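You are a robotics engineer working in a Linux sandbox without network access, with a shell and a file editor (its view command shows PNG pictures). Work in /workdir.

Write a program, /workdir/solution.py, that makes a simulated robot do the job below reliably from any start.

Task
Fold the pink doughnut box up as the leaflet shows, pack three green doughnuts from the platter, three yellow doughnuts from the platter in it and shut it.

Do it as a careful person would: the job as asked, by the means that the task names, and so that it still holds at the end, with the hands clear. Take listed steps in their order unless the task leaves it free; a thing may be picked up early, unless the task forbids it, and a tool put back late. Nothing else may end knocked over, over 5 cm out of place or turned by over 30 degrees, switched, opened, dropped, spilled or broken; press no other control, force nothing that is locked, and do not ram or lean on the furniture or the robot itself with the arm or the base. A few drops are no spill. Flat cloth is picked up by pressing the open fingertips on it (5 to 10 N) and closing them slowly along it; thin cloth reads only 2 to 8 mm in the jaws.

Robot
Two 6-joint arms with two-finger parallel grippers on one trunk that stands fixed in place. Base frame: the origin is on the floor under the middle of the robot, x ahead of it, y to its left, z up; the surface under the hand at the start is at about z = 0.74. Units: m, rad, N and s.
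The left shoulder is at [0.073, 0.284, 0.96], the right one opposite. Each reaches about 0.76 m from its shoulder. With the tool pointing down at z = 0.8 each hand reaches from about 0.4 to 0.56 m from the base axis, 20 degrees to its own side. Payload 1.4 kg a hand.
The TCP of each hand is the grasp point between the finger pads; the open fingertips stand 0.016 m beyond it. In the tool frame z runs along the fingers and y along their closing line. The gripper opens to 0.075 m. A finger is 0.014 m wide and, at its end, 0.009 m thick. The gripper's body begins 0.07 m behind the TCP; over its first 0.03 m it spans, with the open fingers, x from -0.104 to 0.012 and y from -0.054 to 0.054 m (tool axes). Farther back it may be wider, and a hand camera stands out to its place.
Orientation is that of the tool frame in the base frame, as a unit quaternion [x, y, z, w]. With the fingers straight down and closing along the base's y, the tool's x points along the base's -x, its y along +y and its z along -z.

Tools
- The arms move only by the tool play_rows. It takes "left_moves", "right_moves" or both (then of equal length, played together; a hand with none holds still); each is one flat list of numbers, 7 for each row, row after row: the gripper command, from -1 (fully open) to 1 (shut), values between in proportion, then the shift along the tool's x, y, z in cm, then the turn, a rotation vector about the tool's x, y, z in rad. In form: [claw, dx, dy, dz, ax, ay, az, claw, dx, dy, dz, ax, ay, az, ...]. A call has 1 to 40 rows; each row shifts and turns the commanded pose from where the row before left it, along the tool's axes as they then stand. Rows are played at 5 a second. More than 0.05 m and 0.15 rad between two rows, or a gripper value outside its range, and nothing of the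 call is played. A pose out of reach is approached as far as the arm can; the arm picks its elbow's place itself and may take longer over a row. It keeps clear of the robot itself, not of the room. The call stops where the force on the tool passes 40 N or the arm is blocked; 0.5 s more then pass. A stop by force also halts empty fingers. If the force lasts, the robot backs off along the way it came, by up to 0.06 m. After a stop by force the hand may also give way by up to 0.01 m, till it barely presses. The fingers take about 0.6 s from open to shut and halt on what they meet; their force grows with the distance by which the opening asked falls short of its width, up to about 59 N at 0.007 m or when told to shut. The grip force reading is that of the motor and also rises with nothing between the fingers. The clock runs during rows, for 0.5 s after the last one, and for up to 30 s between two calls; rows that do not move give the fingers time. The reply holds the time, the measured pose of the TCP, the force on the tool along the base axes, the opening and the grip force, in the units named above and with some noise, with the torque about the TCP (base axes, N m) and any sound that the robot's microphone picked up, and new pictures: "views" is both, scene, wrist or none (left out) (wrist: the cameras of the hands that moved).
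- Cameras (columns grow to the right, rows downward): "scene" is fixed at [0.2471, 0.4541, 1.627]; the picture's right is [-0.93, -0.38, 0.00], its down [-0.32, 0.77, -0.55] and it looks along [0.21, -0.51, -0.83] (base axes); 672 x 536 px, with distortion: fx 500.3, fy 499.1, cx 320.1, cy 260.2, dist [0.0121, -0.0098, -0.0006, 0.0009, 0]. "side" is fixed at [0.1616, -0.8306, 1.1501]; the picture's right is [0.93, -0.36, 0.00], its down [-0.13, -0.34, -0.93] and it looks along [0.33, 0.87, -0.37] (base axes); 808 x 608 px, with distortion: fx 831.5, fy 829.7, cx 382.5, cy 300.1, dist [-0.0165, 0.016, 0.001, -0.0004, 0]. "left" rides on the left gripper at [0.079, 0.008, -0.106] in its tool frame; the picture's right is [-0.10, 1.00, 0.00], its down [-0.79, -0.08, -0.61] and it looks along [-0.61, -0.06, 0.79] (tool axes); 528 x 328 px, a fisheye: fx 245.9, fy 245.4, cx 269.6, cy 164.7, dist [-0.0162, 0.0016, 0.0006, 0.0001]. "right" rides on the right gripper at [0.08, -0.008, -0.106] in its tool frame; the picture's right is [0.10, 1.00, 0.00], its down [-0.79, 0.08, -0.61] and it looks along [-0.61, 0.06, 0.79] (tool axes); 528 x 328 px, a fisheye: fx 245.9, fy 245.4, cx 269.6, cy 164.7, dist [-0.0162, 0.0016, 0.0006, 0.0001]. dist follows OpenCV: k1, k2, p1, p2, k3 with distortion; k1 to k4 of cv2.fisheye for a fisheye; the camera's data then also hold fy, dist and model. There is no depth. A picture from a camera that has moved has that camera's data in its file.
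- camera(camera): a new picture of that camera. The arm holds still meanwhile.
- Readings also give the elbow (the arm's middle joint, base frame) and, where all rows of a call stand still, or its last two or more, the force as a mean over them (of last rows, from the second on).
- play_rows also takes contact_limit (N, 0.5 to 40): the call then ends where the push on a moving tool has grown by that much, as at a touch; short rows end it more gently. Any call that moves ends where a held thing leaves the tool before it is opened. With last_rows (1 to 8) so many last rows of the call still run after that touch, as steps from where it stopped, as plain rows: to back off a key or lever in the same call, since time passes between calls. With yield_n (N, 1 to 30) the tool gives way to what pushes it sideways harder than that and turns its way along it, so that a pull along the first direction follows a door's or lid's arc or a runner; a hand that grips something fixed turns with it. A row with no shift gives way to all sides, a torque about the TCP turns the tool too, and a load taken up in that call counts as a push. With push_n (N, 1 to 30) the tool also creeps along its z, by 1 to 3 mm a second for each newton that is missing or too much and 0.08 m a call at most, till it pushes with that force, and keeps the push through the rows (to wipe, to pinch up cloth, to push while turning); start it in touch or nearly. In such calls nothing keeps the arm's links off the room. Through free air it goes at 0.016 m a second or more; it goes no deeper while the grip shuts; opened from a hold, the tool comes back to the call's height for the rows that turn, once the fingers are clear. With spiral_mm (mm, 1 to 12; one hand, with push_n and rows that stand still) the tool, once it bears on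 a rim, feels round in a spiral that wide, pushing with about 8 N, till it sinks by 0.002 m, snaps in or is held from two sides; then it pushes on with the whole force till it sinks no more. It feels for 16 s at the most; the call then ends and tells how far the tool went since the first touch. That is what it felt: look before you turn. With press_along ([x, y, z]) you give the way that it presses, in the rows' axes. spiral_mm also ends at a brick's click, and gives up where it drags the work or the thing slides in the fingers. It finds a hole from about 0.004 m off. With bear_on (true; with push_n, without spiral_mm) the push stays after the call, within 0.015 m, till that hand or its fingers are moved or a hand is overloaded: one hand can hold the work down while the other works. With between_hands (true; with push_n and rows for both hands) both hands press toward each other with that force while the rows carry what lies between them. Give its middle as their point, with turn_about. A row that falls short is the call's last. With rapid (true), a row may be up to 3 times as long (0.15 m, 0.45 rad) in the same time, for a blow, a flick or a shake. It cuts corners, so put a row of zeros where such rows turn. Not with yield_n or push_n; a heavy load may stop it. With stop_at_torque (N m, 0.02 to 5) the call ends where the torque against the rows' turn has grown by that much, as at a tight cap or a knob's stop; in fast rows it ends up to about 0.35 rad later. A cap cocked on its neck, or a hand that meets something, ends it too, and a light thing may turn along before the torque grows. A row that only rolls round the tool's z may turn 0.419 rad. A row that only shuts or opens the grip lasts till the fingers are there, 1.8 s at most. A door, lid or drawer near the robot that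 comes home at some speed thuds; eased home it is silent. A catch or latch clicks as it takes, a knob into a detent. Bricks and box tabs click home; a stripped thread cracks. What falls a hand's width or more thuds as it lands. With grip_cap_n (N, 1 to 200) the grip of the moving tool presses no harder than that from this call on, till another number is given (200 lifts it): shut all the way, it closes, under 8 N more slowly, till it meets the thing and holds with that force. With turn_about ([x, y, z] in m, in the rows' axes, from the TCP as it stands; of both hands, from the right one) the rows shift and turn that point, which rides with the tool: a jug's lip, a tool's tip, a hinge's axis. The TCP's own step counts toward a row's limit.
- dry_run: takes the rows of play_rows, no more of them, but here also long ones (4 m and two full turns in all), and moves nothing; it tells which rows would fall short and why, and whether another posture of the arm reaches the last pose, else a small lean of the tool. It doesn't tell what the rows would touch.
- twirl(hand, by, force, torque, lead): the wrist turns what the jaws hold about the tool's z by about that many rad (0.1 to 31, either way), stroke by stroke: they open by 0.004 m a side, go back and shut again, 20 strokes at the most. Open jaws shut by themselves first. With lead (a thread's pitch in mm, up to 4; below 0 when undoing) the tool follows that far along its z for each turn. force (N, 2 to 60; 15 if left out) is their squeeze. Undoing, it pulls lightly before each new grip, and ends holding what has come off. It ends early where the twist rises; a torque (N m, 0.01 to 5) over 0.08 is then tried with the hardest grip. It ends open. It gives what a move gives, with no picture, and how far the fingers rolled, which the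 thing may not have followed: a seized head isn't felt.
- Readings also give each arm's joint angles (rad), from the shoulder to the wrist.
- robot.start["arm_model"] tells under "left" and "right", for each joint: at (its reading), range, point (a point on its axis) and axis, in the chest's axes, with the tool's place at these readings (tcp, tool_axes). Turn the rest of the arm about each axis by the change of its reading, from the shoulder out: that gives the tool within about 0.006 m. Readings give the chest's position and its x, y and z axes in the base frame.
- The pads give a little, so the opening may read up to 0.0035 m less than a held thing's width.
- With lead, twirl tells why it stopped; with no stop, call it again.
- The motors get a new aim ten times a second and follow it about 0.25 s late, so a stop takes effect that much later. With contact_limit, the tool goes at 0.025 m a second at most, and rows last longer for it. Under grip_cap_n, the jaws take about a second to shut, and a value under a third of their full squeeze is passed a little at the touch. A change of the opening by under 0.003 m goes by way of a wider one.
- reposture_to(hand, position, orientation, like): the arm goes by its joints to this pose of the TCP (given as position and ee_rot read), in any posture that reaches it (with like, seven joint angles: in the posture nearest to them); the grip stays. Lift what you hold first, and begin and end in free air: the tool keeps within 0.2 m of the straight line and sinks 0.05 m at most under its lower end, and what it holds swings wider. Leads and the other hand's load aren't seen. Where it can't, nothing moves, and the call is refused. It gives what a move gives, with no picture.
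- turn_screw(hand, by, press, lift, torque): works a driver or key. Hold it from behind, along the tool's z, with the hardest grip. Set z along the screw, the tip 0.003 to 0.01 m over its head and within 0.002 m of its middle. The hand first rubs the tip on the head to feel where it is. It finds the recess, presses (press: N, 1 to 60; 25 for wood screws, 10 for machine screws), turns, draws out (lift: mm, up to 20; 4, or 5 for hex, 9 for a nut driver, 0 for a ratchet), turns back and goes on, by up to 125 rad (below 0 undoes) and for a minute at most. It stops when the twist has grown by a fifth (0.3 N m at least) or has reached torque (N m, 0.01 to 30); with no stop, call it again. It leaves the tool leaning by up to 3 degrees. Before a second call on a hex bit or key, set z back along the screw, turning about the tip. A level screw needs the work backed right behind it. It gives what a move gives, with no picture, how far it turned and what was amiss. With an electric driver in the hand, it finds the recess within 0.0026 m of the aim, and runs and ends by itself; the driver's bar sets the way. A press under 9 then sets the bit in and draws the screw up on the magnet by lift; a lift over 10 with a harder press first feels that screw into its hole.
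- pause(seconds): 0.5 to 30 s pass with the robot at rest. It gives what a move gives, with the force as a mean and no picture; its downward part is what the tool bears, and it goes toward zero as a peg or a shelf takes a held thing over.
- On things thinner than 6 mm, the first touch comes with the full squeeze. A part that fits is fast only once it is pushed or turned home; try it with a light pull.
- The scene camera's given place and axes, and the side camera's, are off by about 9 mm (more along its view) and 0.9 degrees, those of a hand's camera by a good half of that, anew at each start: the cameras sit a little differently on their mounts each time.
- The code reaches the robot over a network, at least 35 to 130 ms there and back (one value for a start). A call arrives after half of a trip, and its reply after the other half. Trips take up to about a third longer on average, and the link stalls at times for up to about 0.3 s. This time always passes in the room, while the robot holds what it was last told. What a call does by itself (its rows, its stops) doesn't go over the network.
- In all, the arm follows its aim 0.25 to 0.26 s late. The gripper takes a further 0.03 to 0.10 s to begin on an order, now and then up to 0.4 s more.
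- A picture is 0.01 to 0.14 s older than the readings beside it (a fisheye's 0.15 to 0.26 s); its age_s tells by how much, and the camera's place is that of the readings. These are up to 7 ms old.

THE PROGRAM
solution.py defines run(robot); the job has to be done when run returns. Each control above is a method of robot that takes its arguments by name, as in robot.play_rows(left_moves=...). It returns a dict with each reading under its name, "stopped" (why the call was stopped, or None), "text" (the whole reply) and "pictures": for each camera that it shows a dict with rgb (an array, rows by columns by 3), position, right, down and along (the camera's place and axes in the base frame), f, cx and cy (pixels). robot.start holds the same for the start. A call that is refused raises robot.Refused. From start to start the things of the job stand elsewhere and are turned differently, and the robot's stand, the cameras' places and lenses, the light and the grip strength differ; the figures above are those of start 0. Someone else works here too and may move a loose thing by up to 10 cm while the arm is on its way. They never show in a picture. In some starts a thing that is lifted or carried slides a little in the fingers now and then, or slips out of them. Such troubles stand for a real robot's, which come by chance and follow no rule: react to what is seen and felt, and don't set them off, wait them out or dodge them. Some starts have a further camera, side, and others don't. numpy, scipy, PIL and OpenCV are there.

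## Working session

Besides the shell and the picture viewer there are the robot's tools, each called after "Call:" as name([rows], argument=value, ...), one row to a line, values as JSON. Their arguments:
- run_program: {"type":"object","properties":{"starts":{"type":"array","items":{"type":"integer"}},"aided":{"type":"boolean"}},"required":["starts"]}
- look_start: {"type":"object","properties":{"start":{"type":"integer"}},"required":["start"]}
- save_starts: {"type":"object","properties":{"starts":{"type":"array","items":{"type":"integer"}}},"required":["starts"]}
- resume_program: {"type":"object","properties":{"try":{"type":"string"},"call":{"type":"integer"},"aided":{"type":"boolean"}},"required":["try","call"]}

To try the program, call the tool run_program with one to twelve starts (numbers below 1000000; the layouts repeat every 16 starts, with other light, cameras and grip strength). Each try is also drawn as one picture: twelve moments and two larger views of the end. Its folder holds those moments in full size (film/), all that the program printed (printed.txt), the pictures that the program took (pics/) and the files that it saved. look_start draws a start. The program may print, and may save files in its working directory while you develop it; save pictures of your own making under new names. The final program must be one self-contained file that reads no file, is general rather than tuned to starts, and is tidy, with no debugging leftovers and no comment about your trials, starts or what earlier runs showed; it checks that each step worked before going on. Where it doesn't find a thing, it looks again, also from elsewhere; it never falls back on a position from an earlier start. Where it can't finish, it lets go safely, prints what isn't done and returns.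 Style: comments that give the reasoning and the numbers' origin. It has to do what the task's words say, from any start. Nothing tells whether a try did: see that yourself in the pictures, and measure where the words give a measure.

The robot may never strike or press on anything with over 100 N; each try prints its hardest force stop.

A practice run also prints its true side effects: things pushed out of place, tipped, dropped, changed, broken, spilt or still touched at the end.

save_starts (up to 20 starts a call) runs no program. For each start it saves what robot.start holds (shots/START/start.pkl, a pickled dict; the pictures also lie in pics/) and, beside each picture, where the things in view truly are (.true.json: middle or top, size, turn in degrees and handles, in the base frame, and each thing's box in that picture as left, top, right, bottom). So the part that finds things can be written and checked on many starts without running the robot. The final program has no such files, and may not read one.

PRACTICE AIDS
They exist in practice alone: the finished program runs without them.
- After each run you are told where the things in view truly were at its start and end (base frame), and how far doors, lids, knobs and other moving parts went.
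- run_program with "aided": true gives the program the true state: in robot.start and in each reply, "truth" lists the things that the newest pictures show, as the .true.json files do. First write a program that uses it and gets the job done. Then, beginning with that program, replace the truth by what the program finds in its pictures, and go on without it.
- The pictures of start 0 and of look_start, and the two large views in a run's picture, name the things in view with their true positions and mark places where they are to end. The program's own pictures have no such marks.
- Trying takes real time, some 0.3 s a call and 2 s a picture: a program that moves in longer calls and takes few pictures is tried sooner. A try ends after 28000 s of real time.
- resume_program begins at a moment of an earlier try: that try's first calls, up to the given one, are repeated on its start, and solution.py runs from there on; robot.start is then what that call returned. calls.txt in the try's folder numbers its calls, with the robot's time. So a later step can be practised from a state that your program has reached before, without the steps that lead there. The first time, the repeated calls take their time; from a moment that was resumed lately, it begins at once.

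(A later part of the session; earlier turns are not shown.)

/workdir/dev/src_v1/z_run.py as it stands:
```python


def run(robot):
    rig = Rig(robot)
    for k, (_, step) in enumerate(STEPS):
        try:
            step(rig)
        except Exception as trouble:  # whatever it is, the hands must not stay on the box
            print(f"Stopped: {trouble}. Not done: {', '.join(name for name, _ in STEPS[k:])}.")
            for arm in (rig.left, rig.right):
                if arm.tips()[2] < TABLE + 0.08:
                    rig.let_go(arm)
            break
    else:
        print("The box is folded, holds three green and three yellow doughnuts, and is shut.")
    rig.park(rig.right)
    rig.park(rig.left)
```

```bash
cd /workdir; cat src/h_tray.py
```

```text
# ----------------------------------------------------------------------------- ears and walls

def pin(rig, arm, spot, lean, yaw, towards, push=(0, 0, 0)):
    """Bring the shut fingers over that spot of the bottom. Returns the steps that hold it down with 13 N, and those back."""
    def plan():
        box = rig.box
        R, p = hand_down(box.yaw + yaw, lean, box.yaw + towards), apply(box.T, (*spot, CARD + 0.001 + 0.009 * sin(lean)))
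        return [Step(placed(p - 0.11 * R[:, 2], R), 0), Step(placed(p + 0.006 * UP, R))] + [
            Step(placed(p, R), None, force, p) for force in (-6 * UP, -9 * UP, box.T[:3, :3] @ push - 13 * UP)]

    rig.approach(arm, plan()[0])
    return plan()[1:], plan()[2::-1]


def behind_front(box, x, y, z, lean, push=0.0):
    """The right hand's shut fingers, leaning in over the platter, with their tips' leading edge at that point of the box."""
    R = hand_down(box.yaw, lean, box.yaw + 90)
    return Step(placed(apply(box.T, (x, y, z)), R, (0, 0.0085, 0.015)), 0, push * box.T[:3, 1])


def brace(rig, x):
    """Set the right hand's fingers against the front wall, so that the box can't slide or spin that way.
    Returns the steps that take them away."""
    rig.approach(rig.right, behind_front(rig.box, x, -0.11, 0.09, 35))
    rig.move(rig.right, [behind_front(rig.box, x, y, 0.042, 35) for y in (-0.095, -0.0835)])
    return [behind_front(rig.box, x, -0.1, 0.045, 35), behind_front(rig.box, x, -0.15, 0.11, 35)]


def twist_steps(box, name, side, top, lean, sink=0.0):
    """Grip an ear from above and turn it about its upright crease, while its side leans by `lean`.
    The hand presses down and inwards, so that the table's friction keeps the box from turning along."""
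    panel = PANELS[name]
    sx, sy = np.sign(panel.hinge[0]), panel.out[1]
    start, stands, rest = max(-8, box.angle[name]), box.angle[panel.parent], kept(top) + 4
    # On the far back ear the fingers' fin points to the crease, and would meet the side at 137 degrees: lean it away.
    pitch, along = (-15, 0.121) if name == "far back ear" else (0, 0.117)

    def step(angle, lean, ask, force=0.0, lift=0.0, inside=0.055):
        frame = box.copy(angles={name: angle, panel.parent: lean}).frames()[name]
        p = apply(frame, (sx * (0.132 + lift - sink), sy * along, CARD / 2))
        y, z = side * frame[:3, 2], -sx * frame[:3, 0]
        T = pitched(placed(p, np.array([np.cross(y, z), y, z]).T), p, pitch)
        return Step(T, ask, -force * UP, apply(box.T, (sx * 0.106, sy * (0.079 - inside), 0)))

    wide = 0.035 + 0.05 * sin(start - box.angle[name])
    take = [step(start, stands, wide, lift=0.058), step(start, stands, wide), step(start, stands, 0)]
    turn = [step(start, lean, 0, 4)] + [step(a, lean, 0, 8) for a in np.linspace(start, top, max(3, int((top - start) / 6.3)))]
    away = [step(rest + (top - rest) * f, lean, 0, 2.4 + 4 * f, inside=0.055 * f * f) for f in np.linspace(1, 0, 10)[1:]]
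    away += [step(rest, stands, 0), step(rest, stands, 0.025), step(rest, stands, 0.025, lift=0.063)]
    return take, turn, away


def twist(rig, name, top, prop=None):
    """`prop` is where along the front wall the right hand braces the box meanwhile."""
    arm = rig.left

    def plan(side, **more):
        return twist_steps(rig.box, name, side, top, lean, **more)

    # A side that leans outwards presses its ear's foot on the blank less, and suits the wrist on the far side.
    for lean in (88,) if "back" in name else (79, 82, 85) if "far" in name else (83,):
        side, margin = arm.choose((1, -1), lambda side: plan(side)[0][1:2] + plan(side)[1][::-5][::-1])
        if margin > 0.06:
            break
    if margin < -0.005:
        raise Failed(f"the {name} is out of reach")
    rig.approach(arm, plan(side)[0][0])
    take, _, _ = plan(side)
    box = rig.box
    free = None if prop is None else brace(rig, prop)
    rig.box = box
    if rig.move(arm, take, rest=3) and arm.holds_card():
        _, turn, away = plan(side, sink=(inv(take[-1].T) @ arm.pose())[2, 3])
        rig.withdraw(arm, away, rig.move(arm, turn, pace=0.02, rest=24))
        rig.box.angle[name] = kept(top)
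    else:
        rig.let_go(arm)
    rig.look(arm, {name: (-30, 100)})
    if free:
        rig.move(rig.right, free)


def tilt_steps(box, side, top):
    """Take the tray by its near front ear and rock it forwards, so that the table bends the front wall up."""
    c, near = Crease(box, "front wall", 0, side), Crease(box, "near side")
    p, foot = apply(box.T, (-0.075, -0.079, 0.0265)), c.point(0, -CARD / 2)
    under = p - UP * (p[2] - foot[2])

    def step(angle, ask, force=0.0, moment=0.0, lift=0.0):
        T = turn_about(foot, c.axis, -np.radians(angle)) @ placed(p + lift * UP, c.hand(0))
        return Step(T, ask, -force * UP, under + c.out * moment / max(force, 1))

    take = [step(0, 0.04, lift=0.061), step(0, 0.04), step(0, 0)]
    rock = [step(a, 0, 7, 0.47 * min(1, a / YIELD)) for a in np.linspace(0, top, 2 + int(top / 4))]
    away = [step(a, 0, 3.5, 0.47 * np.interp(a, (kept(top), top), (0.1, 0.6))) for a in np.linspace(top, 0, 8)[1:]]
    # A side rests anywhere within some 10 degrees: leave this one upright.
    upright = turn_about(near.origin, near.axis, np.radians(9)) @ take[-1].T
    away += [step(0, 0, lift=0.002), Step(upright, 0, -4 * UP, p), Step(upright, 0, -4 * UP, p), Step(upright, 0.025),
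             step(0, 0.025, lift=0.061)]
    return take, rock, away


def tilt(rig, top=55):
    arm = rig.left
    side = pick(arm, (1, -1), lambda side: tilt_steps(rig.box, side, top)[1][::7])
    rig.approach(arm, tilt_steps(rig.box, side, top)[0][0])
    take, rock, away = tilt_steps(rig.box, side, top)
    if rig.move(arm, take, rest=3) and arm.holds_card():
        rig.withdraw(arm, away, rig.move(arm, rock, pace=0.02, rest=15))
        rig.box.angle["front wall"] = kept(top)
    else:
        rig.let_go(arm)
    rig.look(arm, {"front wall": (0, 45)})


TABS = 2  # on the inner wall; each clicks as it goes home
ROLLED = {"front wall": 90, "wall top": 80, "inner wall": 100}
SPRUNG = {"front wall": 52, "wall top": 54, "inner wall": 60}  # what the creases keep if the tabs don't hold


def inner_end(c, pitch, p, roll, width, inward=0.0, down=0.0, back=0.0):
    """The middle of the inner finger's end is at p and pushes so."""
    T = placed(p, c.hand(roll), (0, -c.side * (width / 2 + 0.0045), 0.0115))
    return Step(pitched(T, p, pitch) @ pose((0, 0, -back)), width, -inward * c.out - down * c.up, p)


def over_steps(c, pitch):
    """One finger pushes the front wall upright, and its flap on over the ears, which are the fulcrum."""
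    def wall(angle, width, push=0.0, off=0.0, back=0.0):
        roll = np.interp(angle, (45, 85), (-22, -10))
        p = c.turned(angle, 0.101, -CARD / 2) + (0.005 + off - 0.009 * sin(22 + roll)) * c.out - 0.007 * c.up
        return inner_end(c, pitch, p, roll, width, push, 0.3 * push, back)

    up = [wall(c.angle, 0, off=0.012, back=0.06), wall(c.angle, 0, off=0.012)]
    up += [wall(a, 0 if a < 72 else 0.06, np.interp(a, (c.angle, 60, 90), (0, 4, 4.2))) for a in np.linspace(c.angle, 90, 12)]
    # The finger's end is round, 6 mm in radius. It slips unless its force stays within 20 degrees of the flap's normal.
    over = []
    for a in np.linspace(0, 91, 14):
        p = c.point(np.interp(a, (60, 90), (-0.002, 0.003)) - 0.045 * sin(a) + 0.0062 * cos(a), 0.049 + 0.045 * cos(a) + 0.0062 * sin(a))
        way, force = a + np.interp(a, (60, 75), (8, 18)), 8.9 * np.interp(a, (0, 25, 70, 90), (0.5, 1, 1.05, 1.1))
        over.append(inner_end(c, pitch, p, np.interp(a, (0, 90), (-10, -20)), 0.06, force * cos(way), force * sin(way)))
    return [up, over[:7], over[7:11], over[11:]]


def again_steps(c, pitch):
    """The outer finger pushes a wall that has sprung back upright again, while the inner one passes over its flap."""
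    def wall(angle, width, push=0.0, off=0.0, back=0.0):
        p = c.turned(angle, 0.038, -CARD / 2 - off)
        T = pitched(c.by_outer(p, np.interp(angle, (50, 90), (-38, -25)), width), p, pitch) @ pose((0, 0, -back))
        return Step(T, width, push * unit(c.turned(angle, 0.038) - p), p)

    return [[wall(50, OPEN, off=0.01, back=0.06), wall(50, OPEN, off=0.01)]
            + [wall(a, OPEN, (a - 50) / 6) for a in range(50, 91, 5)] + [wall(90, 0.05, 4)]]


def down_steps(c, pitch):
    """The jaws close, with the outer finger outside the wall, as the inner one presses the flap down."""
    steps = []
    for a in np.linspace(8, 66, 9):
        run = 0.039 * cos(a) + 0.0062 * sin(a)
        p = c.point(np.interp(a, (8, 30, 60, 85), (-0.006, -0.004, -0.004, -0.007)) - run, 0.0485 - 0.039 * sin(a) + 0.0062 * cos(a))
        roll = np.interp(a, (8, 55), (-20, 0))
        width = (0.0085 + run) / cos(roll) - 0.0045 + np.interp(a, (8, 25), (0.004, -0.0005))
        steps.append(inner_end(c, pitch, p, roll, width, np.interp(a, (8, 30, 60), (-3, -2, 3)), np.interp(a, (8, 20, 40, 85), (11, 12, 9, 3))))
        if len(steps) > 1 and abs(width - steps[-2].width) < 0.0032:
            steps[-1].width = steps[-2].width
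    return [steps[:2], steps[2:], [astride(c, pitch, 0.024, 0.01, inwards=0.008), astride(c, pitch, 0.011, 0.008)]]


def astride(c, pitch, width, z, down=0.0, inwards=0.0):
    """The jaws on both sides of the doubled wall, with the tips at the height z."""
    p = c.point(-0.0035 - inwards, z)
    return Step(pitched(placed(p, c.hand(0)), p, pitch), width, -down * c.up, p)


def latch(rig, c, pitch):
    """The tabs now stand on the bottom, and drop into their slots only where the doubled wall is 9.5 to 10.5 mm thick.
    So squeeze it to about that low down, then drag its inner half down with a light grip; a little tighter each round."""
    arm, strokes = rig.right, []
    for low, high in ((0.0092, 0.009), (0.0086, 0.0085), (0.008, 0.009), (0.0074, 0.008)):
        strokes += [[astride(c, pitch, 0.014, 0.007), astride(c, pitch, low, 0.007)],
                    [astride(c, pitch, 0.016, 0.007), astride(c, pitch, 0.016, 0.023), astride(c, pitch, high, 0.023)],
                    [astride(c, pitch, high, z, down) for z, down in ((0.023, 10), (0.016, 16), (0.008, 18))]]
    for stroke in strokes:
        if rig.clicks < TABS:
            rig.squeeze(arm, stroke, rest=5)
    z = max(0.012, arm.tips()[2] - rig.box.z)
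    if not rig.squeeze(arm, [astride(c, pitch, None, z), astride(c, pitch, 0.03, z), astride(c, pitch, 0.03, 0.12)], pace=0.02):
        rig.let_go(arm)


def roll(rig):
    """Roll the front wall over the ears, and get its tabs into their slots."""
    arm = rig.right
    first = again_steps if rig.box.angle["wall top"] > 30 else over_steps

    def plan(side, pitch):
        c = Crease(rig.box, "front wall", 0, side)
        return first(c, pitch) + down_steps(c, pitch)

    def sampled(option):
        return sum(plan(*option), [])[1::6] + plan(*option)[-1]

    # The hand leans no more than the arm's reach demands.
    (side, pitch), margin = arm.choose([(side, pitch) for side in (1, -1) for pitch in (10, -10)], sampled)
    if margin < -0.005:
        side, pitch = pick(arm, [(side, pitch) for side in (1, -1) for pitch in (20, -20)], sampled)
    press, free = pin(rig, rig.left, (0, 0.05), 35, -90, -90, push=(0, -3, 0))
    rig.move(rig.left, press)
    try:
        rig.approach(arm, plan(side, pitch)[0][0])
        # The pauses between the parts let the arm, which trails its rows, and the creases catch up.
        parts = plan(side, pitch)
        while parts and rig.squeeze(arm, parts[0], rest=1):
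            parts.pop(0)
    finally:
        rig.move(rig.left, free)
    if len(parts) < 2:
        latch(rig, Crease(rig.box, "front wall", 0, side), pitch)
    else:
        rig.let_go(arm)
    rig.park(arm)
    # Once its flap is creased, the wall either stands doubled or has sprung back; its own angle tells which.
    creased = len(parts) < 6
    if creased:
        rig.box.angle.update(ROLLED)
    rig.goto(rig.left, rig.lookout(rig.left, apply(rig.box.T, (0, -0.06, 0))), picture=True)
    rig.look(rig.left, {"front wall": (20, 92)})
    if creased and rig.box.angle["front wall"] < 80:
        rig.box.angle.update(SPRUNG)


def seat(rig):
    """Press on the doubled wall, so that the tabs go right home."""
    def plan():
        R, p = hand_down(rig.box.yaw, 10, rig.box.yaw + 90), apply(rig.box.T, (0, -0.079, 0.0525))
        return [Step(placed(p + 0.05 * UP, R), 0), Step(placed(p + 0.005 * UP, R)), Step(placed(p, R), None, -12 * UP, p)]

    rig.approach(rig.right, plan()[0])
    steps = plan()
    rig.move(rig.right, steps[1:], rest=5)
    rig.withdraw(rig.right, steps[1::-1])


# ----------------------------------------------------------------------------- back wall and lid

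def lift_steps(box, top):
    """Take the lid by its standing flap and swing it up, keeping it taut: the crease farthest from the hand yields."""
    def step(angle, ask, force=0.0, pull=0.0, lift=0.0):
        c = Crease(box.copy(angles={"back wall": angle}), "lid flap", 0.03)
        T = turn_about(c.origin, c.axis, np.radians(-3 * angle / top)) @ placed(c.point(0, 0.018 + lift), c.hand(0))
        return Step(T, ask, force * c.up + pull * c.out, c.origin)

    start, rest = box.angle["back wall"], kept(top)
    return ([step(start, 0.04, lift=0.06), step(start, 0.04), step(start, 0)],
            [step(a, 0, 2.1 * min(1, (a - start) / YIELD), 5) for a in np.linspace(start, top, 10)],
            [step(rest + 8, 0, 1, 3), step(rest, 0), step(rest, 0.04), step(rest, 0.04, lift=0.06)])


def lift_back(rig, press):
    """The right hand plays `press` only once the jaws have shut, since they jolt the box."""
    arm = rig.left
    rig.approach(arm, lift_steps(rig.box, 52)[0][0])
    take, swing, away = lift_steps(rig.box, 52)
    if rig.move(arm, take, rest=3) and arm.holds_card() and rig.move(rig.right, press):
        rig.withdraw(arm, away, rig.move(arm, swing, rest=20))
        rig.box.angle["back wall"] = 17
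    else:
        rig.let_go(arm)
    rig.look(arm, {"back wall": (0, 35)}, drift=0.003)


def shove(box, wall, lid, depth, moment=0.0, off=0.0, lift=0.0):
    """The shut fingers' flank, set upright, pushes level against the lid's end from behind; the tips are `depth` below it."""
    end = Crease(box.copy(angles={"back wall": wall, "lid": lid}), "lid flap").point(0.0015, -0.0015)
    y = box.T[:3, 1]
    T = placed(end + (lift - depth) * UP + off * y, Crease(box, "back wall").hand(-22), (0, -0.009, 0.015))
    return Step(T, 0, -moment / (end[2] - box.z) * y, end)


def raise_back(rig):
    """Push the back wall upright and hold it there; it then keeps about half of that."""
    arm, box, start = rig.left, rig.box, rig.box.angle["back wall"]
    rig.goto(arm, shove(box, start, 0, 0.026, off=0.02, lift=0.09))
    steps = [shove(box, start, 0, 0.026, off=0.02)]
    steps += [shove(box, a, 0, np.interp(a, (16, 60), (0.026, 0.018)), np.interp(a, (start, start + 30), (0, 0.42)))
              for a in np.linspace(start, 90, 12)]
    done = rig.move(arm, steps + [shove(box, 90, 10, 0.018, 0.4)], rest=25)
    away = [shove(box, a, 0, 0.018, np.interp(a, (55, 90), (0, 0.15))) for a in (85, 70, 55, 45)]
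    rig.withdraw(arm, away + [shove(box, 45, 0, 0.018, lift=0.09)], done)
    rig.box.angle["back wall"] = 45
    rig.look(arm, {"back wall": (0, 65)}, drift=0.004)


def on_lid(box, lid, moment, drag=0.0, lift=0.0):
    """The shut fingers' tips push on the lid well short of its end, where they can't buckle it, with the back wall upright."""
    c = Crease(box.copy(angles={"back wall": 90, "lid": lid}), "lid flap")
    short = np.interp(lid, (0, 35), (0.022, 0.036))
    p = c.point(-short, -0.0015)
    T = placed(p + lift * UP, Crease(box, "back wall").hand(-22), (0, np.interp(lid, (63, 73), (-0.008, 0.008)), 0.0155))
    return Step(T, 0, moment / (0.152 - short) * (c.up - drag * c.out), p)


def shut(rig):
    """The left hand brings back wall and lid over while the right one holds the box, then tucks the flap in behind the wall."""
    left, right = rig.left, rig.right
    free = brace(rig, 0)
    box, wall = rig.box, rig.box.angle["back wall"]
    if wall < 75:
        lid = 0 if box.angle["lid"] < 12 else min(box.angle["lid"], 25)
        begin = [shove(box, wall - 5, lid, 0.03, off=0.02, lift=lift) for lift in (0.1, 0)]
        begin += [shove(box, a, lid, 0.022, np.interp(a, (wall, 90), (0, 0.2))) for a in np.linspace(wall, 90, 5)]
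    else:
        lid = min(box.angle["lid"], 60) - 8
        begin = [on_lid(box, lid, 0, lift=lift) for lift in (0.1, 0)]

    def over(first, last):
        return [on_lid(box, a, np.interp(a, (0, 14), (0.15, 0.42)), 0.5 * (a < 42)) for a in range(first, last + 1, 4) if a > lid]

    def play(arm, steps, rest):
        # A wing or the flap that has landed on a wall keeps the hand back by more than its usual centimetre.
        return not steps or rig.move(arm, steps, rest=rest) and np.linalg.norm(arm.pose()[:3, 3] - steps[-1].T[:3, 3]) < 0.022

    strokes = ((left, begin[1:], 1), (left, over(4, 20), 1), (left, over(24, 40), 1), (left, over(44, 56), 1),
               (right, [behind_front(box, 0, y, z, 45) for y, z in ((-0.1, 0.045), (-0.105, 0.08))], 0),
               (left, over(60, 68), 10),
               (right, [behind_front(box, 0, -0.075, 0.078, 45, 1), behind_front(box, 0, -0.064, 0.076, 45, 3)], 3),
               (left, [on_lid(box, a, 0.42) for a in (72, 76, 80)], 3),
               (right, [behind_front(box, 0, y, z, 45) for y, z in ((-0.09, 0.08), (-0.16, 0.12))], 0),
               (left, [on_lid(box, 85, 0.42), on_lid(box, 90, 0.5), on_lid(box, 90, 1.1, -0.2)], 50))
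    if rig.goto(left, begin[0]) and all(play(*stroke) for stroke in strokes):
        rig.move(left, [on_lid(box, 90, 0.5), on_lid(box, 90, 0), on_lid(box, 90, 0, lift=0.01)])
        rig.withdraw(left, [on_lid(box, 90, 0, lift=0.14)])
    else:
        rig.move(right, free[1:])
        back = [Step(step.T) for step in (begin + over(4, 88))[::-1]]
        rig.withdraw(left, back, finished=False)
    rig.box.angle.update({"back wall": 90, "lid": 90})
```

```bash
cd /workdir; cat src/j_job.py src/z_run.py
```

```text
# ----------------------------------------------------------------------------- the job
# The left arm does most of the folding. Its wrist and the robot's body leave each stroke only a narrow range of places,
# so the box is moved between them; the table's edge, the leaflet and the platter shift those places.

def prepare(rig):
    def attempt(_):
        views = rig.calibrate()
        rig.room = views and Room(views, rig.box)

    until(lambda: rig.room and rig.room.front, attempt, 3, "the flat box or the table's edge was not found")
    survey(rig)
    middle = np.median([d.place for d in rig.doughnuts], axis=0)
    rig.room.add_platter(sorted(rig.doughnuts, key=lambda d: np.linalg.norm(d.place - middle))[:6])
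    rig.park(rig.right)


def stand_up(rig, name, top, least, station=None, along=0.0, **more):
    """Fold a flap that lies flat, taking it `along` from its middle, till it stands by itself at `least` degrees or more."""
    def attempt(_):
        if station is not None:
            carry(rig, station, 0.022)
        else:
            shift = shortfall(rig, name)
            if shift.max() > 0.01 and strokes[-3:] != [slide] * 3:
                slide(rig, shift)
                return strokes.append(slide)
        # A finger gets under an edge at about 15 degrees; where it has just failed to, the edge must come up farther.
        if rig.box.angle[name] < (22 if strokes[-1] is fold else 13):
            pinch(rig, name, strokes.count(pinch), along)
            strokes.append(pinch)
        else:
            fold(rig, name, top, along=along, **more)
            strokes.append(fold)

    strokes = [None]
    until(lambda: rig.box.angle[name] >= least, attempt, 24, f"the {name} does not stand")


def turn_in(rig, name, least, station, **more):
    def attempt(k):
        carry(rig, station)
        twist(rig, name, 146 + 2 * k, **more)

    until(lambda: rig.box.angle[name] >= least, attempt, 5, f"the {name} is not turned in")


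def stations(room):
    """Where the box lies for each kind of stroke."""
    # The flat front reaches 0.19 m towards the platter, the rolled one 0.085 m.
    y, close = max(0.28, room.platter_y() + 0.215), room.platter_y() + 0.11
    # Half raised, it passes over the rim but not the doughnuts. The farther left it lies, the nearer the right arm needs it.
    roll_y = max(0.19, close, room.platter_y(ROWS) + 0.183)
    roll_x = max(0.37 - 2 * (roll_y - 0.19), 0.28, room.front + 0.055)
    # Work on the near side keeps clear of the robot's body from x = 0.392 on, and presses on the table 0.106 m from the middle.
    near = max(np.clip(room.back - 0.15, 0.392, 0.405), room.front + 0.125)
    # The whole front wall must bear on the table while it is rocked on, or the tray spins.
    outwards = max(0, room.front + 0.118 - 0.365)
    tilt = (0.365 + outwards, max(y + 0.01, 0.29 + 0.7 * outwards), 0)
    # For packing, the box comes as near to the right arm as it can without overhanging the table's edge, where it would tip.
    packing = (max(0.34, room.front + 0.105), max(0.08, close), 0)
    return {"side": (min(0.405, room.back - 0.165), y, 0),
            "near front ear": (near, y, 0), "far front ear": tilt, "tilt": tilt,
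            "roll": (roll_x, roll_y, 0),
            "near back ear": (near, max(0.17, close), 0), "far back ear": (min(near, 0.405), max(0.17, close), 0),
            "near wing": (max(near, room.front + 0.18), max(0.17, close), 0), "far wing": (0.38, max(0.25, close), 0),
            "back wall": (0.37, max(0.14, close), 0), "packing": packing}


def fold_sides(rig):
    at = stations(rig.room)
    # The near one first: later the wrist would hit the far one.
    stand_up(rig, "near side", 152, 83, via=at["side"], to=at["side"])
    stand_up(rig, "far side", 152, 83, at["side"], via=at["near front ear"], to=at["near front ear"])


def fold_front_ears(rig):
    for name in ("near front ear", "far front ear"):
        turn_in(rig, name, 72, stations(rig.room)[name])


def lift_front(rig):
    def attempt(_):
        carry(rig, stations(rig.room)["tilt"])
        tilt(rig)

    until(lambda: rig.box.angle["front wall"] > 18, attempt, 6, "the front wall is not raised")


def roll_front(rig):
    def attempt(_):
        rig.park(rig.right)
        carry(rig, stations(rig.room)["roll"], by=None if rig.box.angle["wall top"] else "far side")
        roll(rig)
        if rig.clicks < TABS and rig.box.angle["front wall"] > 80:
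            rig.park(rig.left)
            seat(rig)

    until(lambda: rig.clicks >= TABS, attempt, 5, "the front wall's tabs have not clicked home")
    rig.park(rig.right)
    held = {**ROLLED, **dict.fromkeys(["near side", "far side", "near front ear", "far front ear"], 90)}
    rig.box, rig.locked = rig.box.copy(angles=held), set(held)


def fold_back_ears(rig):
    """Below 80 degrees an ear's foot stands so far out on the back wall that it wedges it."""
    for name, prop in (("near back ear", 0.03), ("far back ear", -0.03)):
        turn_in(rig, name, 81, stations(rig.room)[name], prop=prop)
    rig.park(rig.right)


WING, FLAP = 145, 128


def crease_lid(rig):
    """Wings and flap can only be got at while the lid lies flat. Left at about 85 and 75 degrees, they still
    find their way in (a wing at 82 may land on its wall), and then press on the walls hard enough to keep the lid shut."""
    at = stations(rig.room)
    stand_up(rig, "near wing", WING, 82, at["near wing"])
    stand_up(rig, "far wing", WING, 82, at["far wing"])
    # Off the middle, or the gripper's body would bend the far wing out again.
    stand_up(rig, "lid flap", FLAP, 68, at["far wing"], along=-0.035)


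def fold_back(rig):
    def attempt(_):
        carry(rig, stations(rig.room)["back wall"], 0.02)
        rig.goto(rig.left, lift_steps(rig.box, 52)[0][0])
        press, free = pin(rig, rig.right, (-0.04, 0), 28, 0, 90)
        try:
            if rig.box.angle["back wall"] < 12:
                lift_back(rig, press)
            if rig.box.angle["back wall"] >= 12 and rig.move(rig.right, press):
                raise_back(rig)
        finally:
            rig.withdraw(rig.right, free, finished=False)

    until(lambda: rig.box.angle["back wall"] > 33, attempt, 4, "the back wall is not raised")


def shut_lid(rig):
    def attempt(_):
        if rig.box.angle["back wall"] < 60:
            carry(rig, stations(rig.room)["packing"], 0.05)
        shut(rig)
        rig.park(rig.right)
        # Give the lid time to spring open, if it is going to.
        rig.take(rig.robot.pause(seconds=8))
        rig.look(rig.left, {"lid": (10, 95)}, instead={"back wall": 45, "lid": 20})

    def done():
        # A picture tells better whether the lid is level than how its two creases share the turn.
        return rig.box.angle["back wall"] > 80 and rig.box.angle["back wall"] + rig.box.angle["lid"] > 173

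    until(done, attempt, 4, "the lid does not stay shut")


def hands_off(rig):
    for arm in (rig.left, rig.right):
        if arm.tips()[2] < TABLE + 0.08:
            rig.let_go(arm)
    rig.park(rig.right)
    rig.park(rig.left)


def carry_out(rig, step):
    """Each step goes on from the state it finds, so one that fails gets a second go after a fresh look from above."""
    try:
        step(rig)
    except Failed:
        if step is prepare:
            raise
        hands_off(rig)
        rig.goto(rig.left, rig.lookout(rig.left, rig.box.T[:3, 3], 0, 0.21), picture=True)
        rig.look(rig.left)
        step(rig)


STEPS = (("finding the box and the doughnuts", prepare), ("folding the sides up", fold_sides),
         ("turning the front ears in", fold_front_ears), ("raising the front wall", lift_front),
         ("rolling the front wall over the ears", roll_front), ("turning the back ears in", fold_back_ears),
         ("creasing the lid's wings and flap", crease_lid), ("raising the back wall", fold_back),
         ("packing the doughnuts", pack), ("shutting the lid", shut_lid))


def run(robot):
    rig = Rig(robot)
    for k, (_, step) in enumerate(STEPS):
        try:
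            carry_out(rig, step)
        except Exception as trouble:  # whatever it is, the hands must not stay on the box
            print(f"Stopped: {trouble}. Not done: {', '.join(name for name, _ in STEPS[k:])}.")
            break
    else:
        print("The box is folded, holds three green and three yellow doughnuts, and is shut.")
    hands_off(rig)
```

```bash
cd /workdir; cat src/a_geom.py src/b_box.py src/c_view.py
```

```text
"""Fold the pink doughnut box, pack three green and three yellow doughnuts in it and shut it.

The arms are soft and their readings are off by centimetres, so the program first calibrates them on the flat blank.
From then on it keeps a model of the box (its place and the angle of each crease), plans every stroke on that model,
fits the model to a hand camera's picture before and after the stroke, and repeats what has not worked.
Lengths are in metres, forces in newtons, and angles in degrees unless they belong to joints or poses.
"""
import re
from contextlib import suppress

import cv2
import numpy as np
from scipy.ndimage import map_coordinates
from scipy.spatial.transform import Rotation

TABLE = 0.74  # height of the table top, as given; refined when the arms are calibrated
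UP = np.array([0.0, 0.0, 1.0])


class Failed(Exception):
    """A step could not be done; the text says which."""


    """Things are not as a stroke was planned for, so it has to be planned anew."""


def until(done, attempt, tries, what):
    """Call attempt(number of the try) till done() holds."""
    for k in range(tries):
        if done():
            return
        with suppress(Again):
            attempt(k)
    if not done():
        raise Failed(what)


# ----------------------------------------------------------------------------- geometry

def sin(degrees):
    return np.sin(np.radians(degrees))


def cos(degrees):
    return np.cos(np.radians(degrees))


def rot(v):
    return cv2.Rodrigues(np.asarray(v, float))[0]


def rotvec(R):
    return cv2.Rodrigues(np.ascontiguousarray(R))[0].ravel()


def pose(p=(0, 0, 0), R=np.eye(3)):
    T = np.eye(4)
    T[:3, :3], T[:3, 3] = R, p
    return T


def inv(T):
    return pose(-T[:3, :3].T @ T[:3, 3], T[:3, :3].T)


def nudge(x):
    """Pose from a shift and a rotation vector."""
    return pose(x[:3], rot(x[3:6]))


def on_table(x, y, yaw, z=0.0):
    return pose((x, y, z), rot((0, 0, yaw)))


def apply(T, P):
    return np.asarray(P, float) @ T[:3, :3].T + T[:3, 3]


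def unit(v):
    return v / (np.linalg.norm(v, axis=-1, keepdims=True) + 1e-12)


def turn_about(point, axis, angle):
    R = rot(np.asarray(axis) * angle)
    return pose(point - R @ point, R)


def blend(A, B, t):
    R = A[:3, :3] @ rot(t * rotvec(A[:3, :3].T @ B[:3, :3]))
    return pose(A[:3, 3] + t * (B[:3, 3] - A[:3, 3]), R)


def gap(A, B):
    """How far apart two poses are; a radian counts as the 0.1 m by which it moves the hand's body."""
    return np.linalg.norm(A[:3, 3] - B[:3, 3]) + 0.1 * np.linalg.norm(rotvec(A[:3, :3].T @ B[:3, :3]))


def hand_down(yaw=0.0, lean=0.0, towards=0.0):
    """Fingers down, turned by yaw, then pointing `lean` off the vertical to the heading `towards` (degrees).
    At yaw 0 the hand camera looks along +x and the jaws close along y."""
    yaw, lean, towards = np.radians([yaw, lean, towards])
    return rot(lean * np.array([np.sin(towards), -np.cos(towards), 0])) @ rot((0, 0, yaw)) @ np.diag([-1.0, 1, -1])


def placed(p, R, point=(0, 0, 0.015)):
    """Tool pose that puts `point` of the tool (by default the fingertips' middle) at p."""
    return pose(np.asarray(p, float) - R @ np.asarray(point, float), R)


def jacobian(f, x, step=1e-5):
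    r = f(x)
    return r, np.array([(f(x + step * e) - r) / step for e in np.eye(len(x))]).T


# ----------------------------------------------------------------------------- the box
# Box frame: origin on the table under the middle of the bottom, y towards the lid, x to the far side.
# All sizes were measured on pictures of the flat blank. The card is 3 mm thick and hinges at half of that.

CARD = 0.003


def mirrored(half):
    return half + [(-x, y) for x, y in half[::-1]]


def panel_table():
    """name: (parent, a point of the hinge, direction from the hinge out along the panel, outline)."""
    table = {
        "bottom": (None, (0, 0), (0, 1), mirrored([(0.109, -0.082), (0.109, 0.081)])),
        "front wall": ("bottom", (0, -0.082), (0, -1), mirrored([(0.108, -0.131), (0.108, -0.082)])),
        "wall top": ("front wall", (0, -0.131), (0, -1), mirrored([(0.106, -0.138), (0.107, -0.131)])),
        "inner wall": ("wall top", (0, -0.138), (0, -1), mirrored([(0.1032, -0.1832), (0.106, -0.138)])),
        "back wall": ("bottom", (0, 0.081), (0, 1), mirrored([(0.108, 0.081), (0.108, 0.131)])),
        "lid": ("back wall", (0, 0.131), (0, 1), mirrored([(0.104, 0.131), (0.104, 0.283)])),
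        "lid flap": ("lid", (0, 0.283), (0, 1), mirrored([(0.1003, 0.283), (0.0879, 0.3255)])),
    }
    ear = [(0.110, 0.079), (0.155, 0.079), (0.155, 0.1178), (0.1455, 0.1364), (0.110, 0.1364)]
    wing = [(0.104, 0.133), (0.1161, 0.1404), (0.127, 0.1515), (0.1367, 0.1657), (0.1453, 0.1833),
            (0.1453, 0.2622), (0.104, 0.2787)]
    side = [(0.109, -0.078), (0.1577, -0.078), (0.1577, 0.078), (0.109, 0.078)]
    for name, sx in (("far", 1), ("near", -1)):
        table[name + " side"] = ("bottom", (sx * 0.109, 0), (sx, 0), [(sx * x, y) for x, y in side[::sx]])
        table[name + " wing"] = ("lid", (sx * 0.104, 0.22), (sx, 0), [(sx * x, y) for x, y in wing[::sx]])
        for end, sy in (("front", -1), ("back", 1)):
            table[f"{name} {end} ear"] = (name + " side", (sx * 0.132, sy * 0.079), (0, sy),
                                          [(sx * x, sy * y) for x, y in ear[::sx * sy]])
    return table


class Panel:
    def __init__(self, parent, hinge, out, outline):
        self.parent = parent
        self.hinge = np.array([*hinge, CARD / 2])
        self.out = np.array([*out, 0.0])
        self.axis = np.cross(self.out, UP)  # a positive turn about it raises the panel
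        self.outline = np.array([(x, y, CARD / 2) for x, y in outline])  # anticlockwise
        self.normals = unit(np.cross(np.roll(self.outline, -1, 0) - self.outline, UP))
        self.length = ((self.outline - self.hinge) @ self.out).max()
        # Points for the edge search, every 6 mm, leaving out the corners.
        points, normals = [], []
        for a, b, n in zip(self.outline, np.roll(self.outline, -1, 0), self.normals):
            size = np.linalg.norm(b - a)
            count = int((size - 0.006) / 0.006)
            for k in range(count):
                points.append(a + (b - a) * (0.003 + (k + 0.5) / count * (size - 0.006)) / size)
                normals.append(n)
        self.points, self.point_normals = np.array(points), np.array(normals)

    def beyond(self, P):
        """How far points in the blank's plane lie outside the outline."""
        return (P @ self.normals.T - (self.outline * self.normals).sum(1)).max(-1)


PANELS = {name: Panel(*entry) for name, entry in panel_table().items()}
HINGES = [name for name in PANELS if name != "bottom"]
# Which of each panel's points lie on a cut edge rather than on a crease.
CUT = {name: np.all([other.beyond(p.points) > 0.0012 for key, other in PANELS.items()
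                     if key == p.parent or other.parent == name], axis=0) for name, p in PANELS.items()}


class Box:
    """What is known of the box: its place on the table and each crease's angle (degrees, 0 = flat)."""

    def __init__(self, place, z=TABLE):
        self.place = np.array(place, float)  # x, y, yaw
        self.z = z
        self.angle = dict.fromkeys(HINGES, 0.0)

    def copy(self, place=None, angles=()):
        twin = Box(self.place if place is None else place, self.z)
        twin.angle = {**self.angle, **dict(angles)}
        return twin

    @property
    def yaw(self):
        return np.degrees(self.place[2])

    @property
    def T(self):
        return on_table(*self.place, self.z)

    def frames(self):
        """For each panel the pose that carries its points from the flat blank to the world."""
        frames = {"bottom": self.T}
        for name in HINGES:
            p = PANELS[name]
            frames[name] = frames[p.parent] @ turn_about(p.hinge, p.axis, np.radians(self.angle[name]))
        return frames

    def motion(self, place):
        """What carries the box to that place."""
        return on_table(*place, self.z) @ inv(self.T)

    def edge_points(self):
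        frames = self.frames()
        return np.concatenate([apply(frames[name], p.points) for name, p in PANELS.items()])

    def clearance(self, P):
        """Distance of each point from the card."""
        frames, out = self.frames(), []
        for name, p in PANELS.items():
            local = apply(inv(frames[name]), P)
            out.append(np.hypot(np.maximum(p.beyond(local), 0), local[..., 2] - CARD / 2))
        return np.min(out, axis=0) - CARD / 2


def first_hit(frames, eye, rays):
    """Distance along each ray to the nearest panel, inf if there is none."""
    best = np.full(len(rays), np.inf)
    for name, p in PANELS.items():
        back = inv(frames[name])
        o, d = apply(back, eye), rays @ back[:3, :3].T
        t = (CARD / 2 - o[2]) / np.where(np.abs(d[:, 2]) < 1e-9, 1e-9, d[:, 2])
        hit = (p.beyond(o + t[:, None] * d) < 0.0005) & (t > 0) & (t < best)
        best[hit] = t[hit]
    return best
# ----------------------------------------------------------------------------- pictures

class View:
    """One picture with its lens and the camera's pose T (columns: right, down, along, place)."""

    def __init__(self, picture):
        self.rgb = np.asarray(picture["rgb"])
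        self.T = pose(picture["position"], np.array([picture[k] for k in ("right", "down", "along")]).T)
        self.focal = np.array([picture["f"], picture.get("fy", picture["f"])])
        self.centre = np.array([picture["cx"], picture["cy"]])
        self.dist = np.array(picture.get("dist", [0] * 5), float)
        self.fisheye = picture.get("model") == "fisheye"
        smooth = cv2.GaussianBlur(self.rgb.astype(np.float32), (0, 0), 0.7)
        self.light = smooth.mean(2)
        # Red against green tells the card from the grey table whatever the brightness.
        self.pink = (smooth[..., 0] - smooth[..., 1]) / (smooth[..., 0] + smooth[..., 1] + 30)
        self.smooth = smooth
        self.dark = 0.33 * np.percentile(self.light, 80)  # fingers, arms and floor are darker than this
        # Icing and dough lack blue. They hide the box as the fingers do, so for its sake they count as dark.
        blue = smooth[..., 2] / (smooth[..., 1] + 1)
        self.bare = self.light * (blue > 0.72 * np.median(blue[self.light > self.dark]))

    def project(self, P, T=None):
        T = self.T if T is None else T
        x, y, z = np.moveaxis((P - T[:3, 3]) @ T[:3, :3], -1, 0)
        k = self.dist
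        if self.fisheye:
            r = np.hypot(x, y) + 1e-12
            t = np.arctan2(r, z)
            scale = t * np.polyval([*k[3::-1], 1], t * t) / r
            u, v = x * scale, y * scale
        else:
            a, b = x / np.maximum(z, 1e-3), y / np.maximum(z, 1e-3)
            r2 = np.minimum(a * a + b * b, 1.5)
            scale = 1 + r2 * (k[0] + r2 * (k[1] + r2 * k[4]))
            u = a * scale + 2 * k[2] * a * b + k[3] * (r2 + 2 * a * a)
            v = b * scale + k[2] * (r2 + 2 * b * b) + 2 * k[3] * a * b
        return np.stack([u, v], -1) * self.focal + self.centre

    def rays(self, uv, T=None):
        T = self.T if T is None else T
        p = (np.asarray(uv, float) - self.centre) / self.focal
        r = np.linalg.norm(p, axis=-1, keepdims=True) + 1e-12
        if self.fisheye:
            t = r
            for _ in range(3):
                t = r / np.polyval([*self.dist[3::-1], 1], t * t)
            d = np.concatenate([p / r * np.sin(t), np.cos(t)], -1)
        else:
            d = np.concatenate([p / (1 + r * r * (self.dist[0] + r * r * self.dist[1])), np.ones_like(r)], -1)
        return unit(d) @ T[:3, :3].T

    @staticmethod
    def sample(image, uv, outside=0.0):
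        return map_coordinates(image, [uv[..., 1], uv[..., 0]], order=1, cval=outside)

    def fingertips(self, expected):
        """Pixel of each dark finger's end near where it is expected, or NaN where the ground is too dark."""
        found = np.full((2, 2), np.nan)
        grey = self.rgb.astype(np.float32).mean(2)
        for i, (u, v) in enumerate(expected.astype(int) - 18):
            patch = cv2.resize(grey[v:v + 48, u:u + 36], None, fx=4, fy=4, interpolation=cv2.INTER_CUBIC)
            dark, bright = np.percentile(patch, [3, 60])
            if bright - dark < 35:
                continue
            _, labels, stats, _ = cv2.connectedComponentsWithStats((patch < (dark + bright) / 2).astype(np.uint8))
            rows, cols = np.nonzero(labels == 1 + stats[1:, cv2.CC_STAT_AREA].argmax())
            if rows.min() > 2:
                found[i] = u + (cols[rows < rows.min() + 4].mean() + 0.5) / 4 - 0.5, v + rows.min() / 4 - 0.5
        return found


def card_mask(view):
    """+1 where the picture shows pink card, -1 where it shows none, 0 where there is no telling."""
    lit = view.bare > view.dark
    grey = np.median(view.pink[lit & (view.pink < np.percentile(view.pink[lit], 50))])
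    return np.where(lit, np.where(view.pink > grey + 0.07, 1.0, -1.0), 0.0).astype(np.float32)


def search_box(view, box, yaws):
    """Place of the box as it is folded, by sliding its silhouette over the picture as thrown on the table,
    and how well that matches (0..1)."""
    cell, half = 0.005, 100
    xs, ys = np.arange(-0.3, 1.15, cell), np.arange(-0.65, 1.1, cell)
    ground = np.stack([*np.meshgrid(xs, ys, indexing="ij"), np.full((len(xs), len(ys)), box.z)], -1)
    seen = view.sample(card_mask(view), view.project(ground)).astype(np.float32)
    eye, trial, best = view.T[:3, 3], box.copy(), (-1.0, None)
    for yaw in yaws:
        trial.place[2] = yaw
        shape, frames = np.zeros((2 * half + 1,) * 2, np.uint8), trial.frames()
        for name, p in PANELS.items():
            rays = apply(frames[name], p.outline) - eye
            thrown = eye + rays * (eye[2] - box.z) / np.maximum(-rays[:, 2:], 0.02)
            cv2.fillPoly(shape, [np.round((thrown[:, :2] - box.place[:2])[:, ::-1] / cell + half).astype(int)], 1)
        rim = cv2.dilate(shape, np.ones((9, 9), np.uint8)) - shape
        score = cv2.matchTemplate(seen, shape / np.float32(2 * shape.sum()) - rim / np.float32(2 * rim.sum()), cv2.TM_CCORR)
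        i, j = np.unravel_index(score.argmax(), score.shape)
        if score[i, j] > best[0]:
            best = (float(score[i, j]), np.array([xs[i + half], ys[j + half], yaw]))
    return best[1], best[0]


class Outline:
    """The stretches of the box's edges where a camera should see the pink end, and where it does.
    It ends against the background, and on both sides of a cut edge, which shows the pale inside of the card."""

    def __init__(self, view, T, box, reach):
        frames, eye = box.frames(), T[:3, 3]
        names = np.concatenate([[name] * len(p.points) for name, p in PANELS.items()])
        local, cut = np.concatenate([p.points for p in PANELS.values()]), np.concatenate(list(CUT.values()))
        world = box.edge_points()
        outward = np.concatenate([p.point_normals @ frames[name][:3, :3].T for name, p in PANELS.items()])
        upward = np.concatenate([np.tile(frames[name][:3, 2], (len(p.points), 1)) for name, p in PANELS.items()])
        face = np.sign(((eye - world) * upward).sum(1))[:, None]  # the one that is turned to the camera
        rim = face * upward * 0.4 * CARD
        near, far = view.project(world + rim, T), view.project(world - rim, T)
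        tangent = unit(view.project(world + rim + 0.001 * np.cross(upward, outward), T) - near)
        normal = np.c_[tangent[:, 1], -tangent[:, 0]]
        facing = ((eye - world) * outward).sum(1) > 0
        away = view.project(world + rim + 0.001 * outward - facing[:, None] * rim, T) - near
        normal *= np.sign((away * normal).sum(1))[:, None]
        probe = world - rim + 0.001 * outward - eye
        pale = cut & facing & (((far - near) * normal).sum(1) > 2)
        pale &= first_hit(frames, eye, unit(probe)) > np.linalg.norm(probe, axis=1) - 0.001

        def card(uv):
            return np.isfinite(first_hit(frames, eye, view.rays(uv, T)))

        # The foot of a panel seen edge-on would be mistaken for its top.
        distinct = cut | (np.linalg.norm(near[:, None] - near[pale], axis=-1).min(1, initial=99) > reach + 7)
        keep = np.r_[distinct & card(near - 4 * normal) & (pale | ~card(near + 4 * normal)), pale & card(far + 4 * normal)]
        uv, normal, tangent = np.r_[near, far], np.r_[normal, -normal], np.r_[tangent, tangent]
        keep &= (uv > 4).all(1) & (uv < np.array(view.rgb.shape[1::-1]) - 5).all(1)
        uv, normal, tangent = uv[keep], normal[keep], tangent[keep]
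        local, names = np.r_[local + face * UP * 0.4 * CARD, local - face * UP * 0.4 * CARD][keep], np.r_[names, names][keep]

        steps = np.arange(-reach - 3, reach + 3.01, 0.5)
        lines = uv[:, None] + normal[:, None] * steps[None, :, None] + np.multiply.outer([-2, 0, 2], tangent)[:, :, None]
        pink, light = view.sample(view.pink, lines, np.nan).mean(0), view.sample(view.bare, lines).mean(0)
        drop = np.nan_to_num(pink[:, :-6] - pink[:, 6:])
        drop[np.minimum(light[:, :-6], light[:, 6:]) < view.dark] = 0
        k, i = np.clip(drop.argmax(1), 1, drop.shape[1] - 2), np.arange(len(uv))
        a, b, c = drop[i, k - 1], drop[i, k], drop[i, k + 1]
        offset = steps[k + 3] + 0.5 * np.clip(0.5 * (a - c) / np.minimum(a - 2 * b + c, -1e-6), -1, 1)
        found = (b > 0.035) & (light[i, np.minimum(k + 9, len(steps) - 1)] > view.dark)
        self.expected = int((light[:, len(steps) // 2 - 6:len(steps) // 2 + 7].min(1) > view.dark).sum())
        self.view, self.normal = view, normal[found]
        self.uv = (uv + normal * offset[:, None])[found]
        self.local, self.names = local[found], names[found]
        self.groups = {name: self.names == name for name in set(self.names)}

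    def misfit(self, T, frames):
        """Pixels by which each stretch of the model lies off the edge found."""
        world = np.empty_like(self.local)
        for name, members in self.groups.items():
            world[members] = apply(frames[name], self.local[members])
        return ((self.view.project(world, T) - self.uv) * self.normal).sum(1)


def locate_camera(view, box):
    """Camera pose that lays the box's outline on the picture, its covariance, and the share of the outline met."""
    T, frames = view.T, box.frames()
    for reach in (30, 20, 12, 8, 5, 3, 3):
        outline = Outline(view, T, box, reach)
        if len(outline.uv) < 25:
            return T, None, 0.0
        for _ in range(3):
            r, J = jacobian(lambda x: outline.misfit(T @ nudge(x), frames), np.zeros(6))
            w = 1 / (1 + (r / (0.15 * reach)) ** 2)
            normal = J.T @ (J * w[:, None])
            T = T @ nudge(-np.linalg.solve(normal + np.diag([1e4] * 3 + [1e3] * 3) * reach / 3, J.T @ (w * r)))
    # Neighbouring edge points err together, hence a whole pixel of doubt for each.
    return T, np.linalg.inv(normal + 1e-3 * np.eye(6)), (np.abs(r) < 1).sum() / max(outline.expected, 1)


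def track(view, box, free, drift, reaches):
    """Fit the box's place (doubt: `drift` metres) and the creases in `free` (name: doubt in degrees) to the picture.
    Returns the new box, the share of its outline that was met, and the doubt left in each free angle."""
    # A calibrated hand camera is good to about a millimetre and 0.2 degrees.
    spread = np.r_[drift, drift, 5 * drift, [0.001] * 3, [0.003] * 3, list(free.values())]
    x = np.zeros(len(spread))

    def state(x):
        change = x * spread
        trial = box.copy(box.place + change[:3], {name: box.angle[name] + d for name, d in zip(free, change[9:])})
        return view.T @ nudge(change[3:9]), trial

    def misfit(x):
        T, trial = state(x)
        return outline.misfit(T, trial.frames())

    for reach in reaches:
        outline = Outline(view, *state(x), reach)
        if len(outline.uv) < 20:
            return box, 0.0, dict(free)
        for _ in range(2):
            r, J = jacobian(misfit, x, 1e-3)
            w = 1 / (1 + (r / (0.2 * reach)) ** 2) / (0.4 * reach) ** 2
            normal = J.T @ (J * w[:, None]) + np.eye(len(x))
            x = x - np.linalg.solve(normal, J.T @ (w * r) + x)
    doubt = np.sqrt(np.diag(np.linalg.inv(normal))) * spread
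    share = (np.abs(misfit(x)) < 1.2).sum() / max(outline.expected, len(outline.uv), 40)
    return state(x)[1], share, dict(zip(free, doubt[9:]))


def gauge(view, box, name, low, high):
    """The angle of one crease at which most of the outline is met; of equals, the one nearest to the expected."""
    def score(angle):
        trial = box.copy(angles={name: angle})
        outline = Outline(view, view.T, trial, 4)
        met = (np.abs(outline.misfit(view.T, trial.frames())) < 3).sum()
        return met - 0.4 * outline.expected - 0.02 * abs(angle - box.angle[name])

    return max(np.arange(low, high + 1, 2.5), key=score)


def follow(view, box, loose, ranges, drift):
    """Like track, for a box that may have been moved far. `ranges` gives the bounds of the angles that are unknown."""
    def fit(trial, reaches):
        # A wide search also meets wrong edges, so it may move the box but not bend it.
        trial = track(view, trial, {}, drift, reaches)[0]
        for name, bounds in ranges.items():
            trial = trial.copy(angles={name: gauge(view, trial, name, *bounds)})
        return track(view, trial, {**loose, **dict.fromkeys(ranges, 8)}, drift, (7, 5, 4, 3))

    found = max(fit(box, (6,)), fit(box, (20, 12, 7)), key=lambda found: found[1])
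    if found[1] < 0.7:
        place, _ = search_box(view, box, box.place[2] + np.radians(np.arange(-48, 49, 4)))
        other = fit(box.copy(place), (12, 7))
        if other[1] > found[1] + 0.08:
            found = other
    return found


# ----------------------------------------------------------------------------- doughnuts
# They are 56 mm across and 23 mm high with a 14 mm hole, so their middle lies about 15 mm over the table,
# on the platter as in the box. The icing is seen some 5 mm above that.

RING, TUBE, MIDDLE = 0.0165, 0.0115, 0.015


class Doughnut:
    def __init__(self, colour, place):
        self.colour, self.place = colour, place

    def clearance(self, P):
        d = P - self.place
        return np.hypot(np.hypot(d[..., 0], d[..., 1]) - RING, d[..., 2]) - TUBE


def find_doughnuts(view, z):
    """The rings of green or yellow icing that a hand camera looks down on, if their middles are at the height z."""
    cell, eye = 0.0015, view.T[:3, 3]
    reach = min(0.36, 1.5 * (eye[2] - z))  # farther out, the rings hide each other
    span = np.arange(-reach, reach, cell)
    ground = np.stack([*np.meshgrid(eye[0] + span, eye[1] + span, indexing="ij"), np.full((len(span),) * 2, z + 0.005)], -1)
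    uv = view.project(ground).astype(np.float32)
    rgb = cv2.remap(view.smooth, uv[..., 0], uv[..., 1], cv2.INTER_LINEAR)
    lit = rgb.mean(2) > 0.8 * view.dark
    burnt = rgb[..., 0] > 246  # in a bright picture the red of the yellow icing is cut off
    # Shares of red, green and blue, with the grey of the table as white.
    shares = view.smooth[view.light > view.dark][::7]
    shares = shares / shares.sum(1, keepdims=True)
    rgb = rgb / np.median(shares[np.ptp(shares, axis=1) < np.percentile(np.ptp(shares, axis=1), 20) + 0.03], axis=0)
    r, g, b = np.moveaxis(rgb / (rgb.sum(2, keepdims=True) + 1e-6), -1, 0)
    radius = cell * np.hypot(*np.mgrid[-26:27, -26:27])
    ring, rim = (radius > 0.009) & (radius < 0.0265), (radius > 0.029) & (radius < 0.036)
    template = np.float32(ring / ring.sum() - 0.8 * rim / rim.sum())
    # A ring on blue or purple is a print on something else.
    disc = np.float32(radius < 0.039)
    printed = cv2.filter2D(np.float32((b > g + 0.1) & (b > r)), -1, disc / disc.sum()) > 0.12
    found = []
    for colour, icing in (("green", (g - r > 0.045) & ~burnt & (g - b > 0.1)),
                          ("yellow", ((g - r < 0.03) & (g - b > 0.14)) | (burnt & (g - b > 0.1)))):
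        score = cv2.filter2D(np.float32(icing & lit), -1, template) * ~printed
        while score.max() > 0.62:
            i, j = np.unravel_index(score.argmax(), score.shape)
            near = np.linalg.norm(ground - ground[i, j], axis=-1) < 0.04
            top = np.maximum(score - 0.9 * score[i, j], 0) * near
            found.append(Doughnut(colour, np.r_[np.tensordot(top, ground, 2)[:2] / top.sum(), z]))
            score[near] = 0
    return found
```

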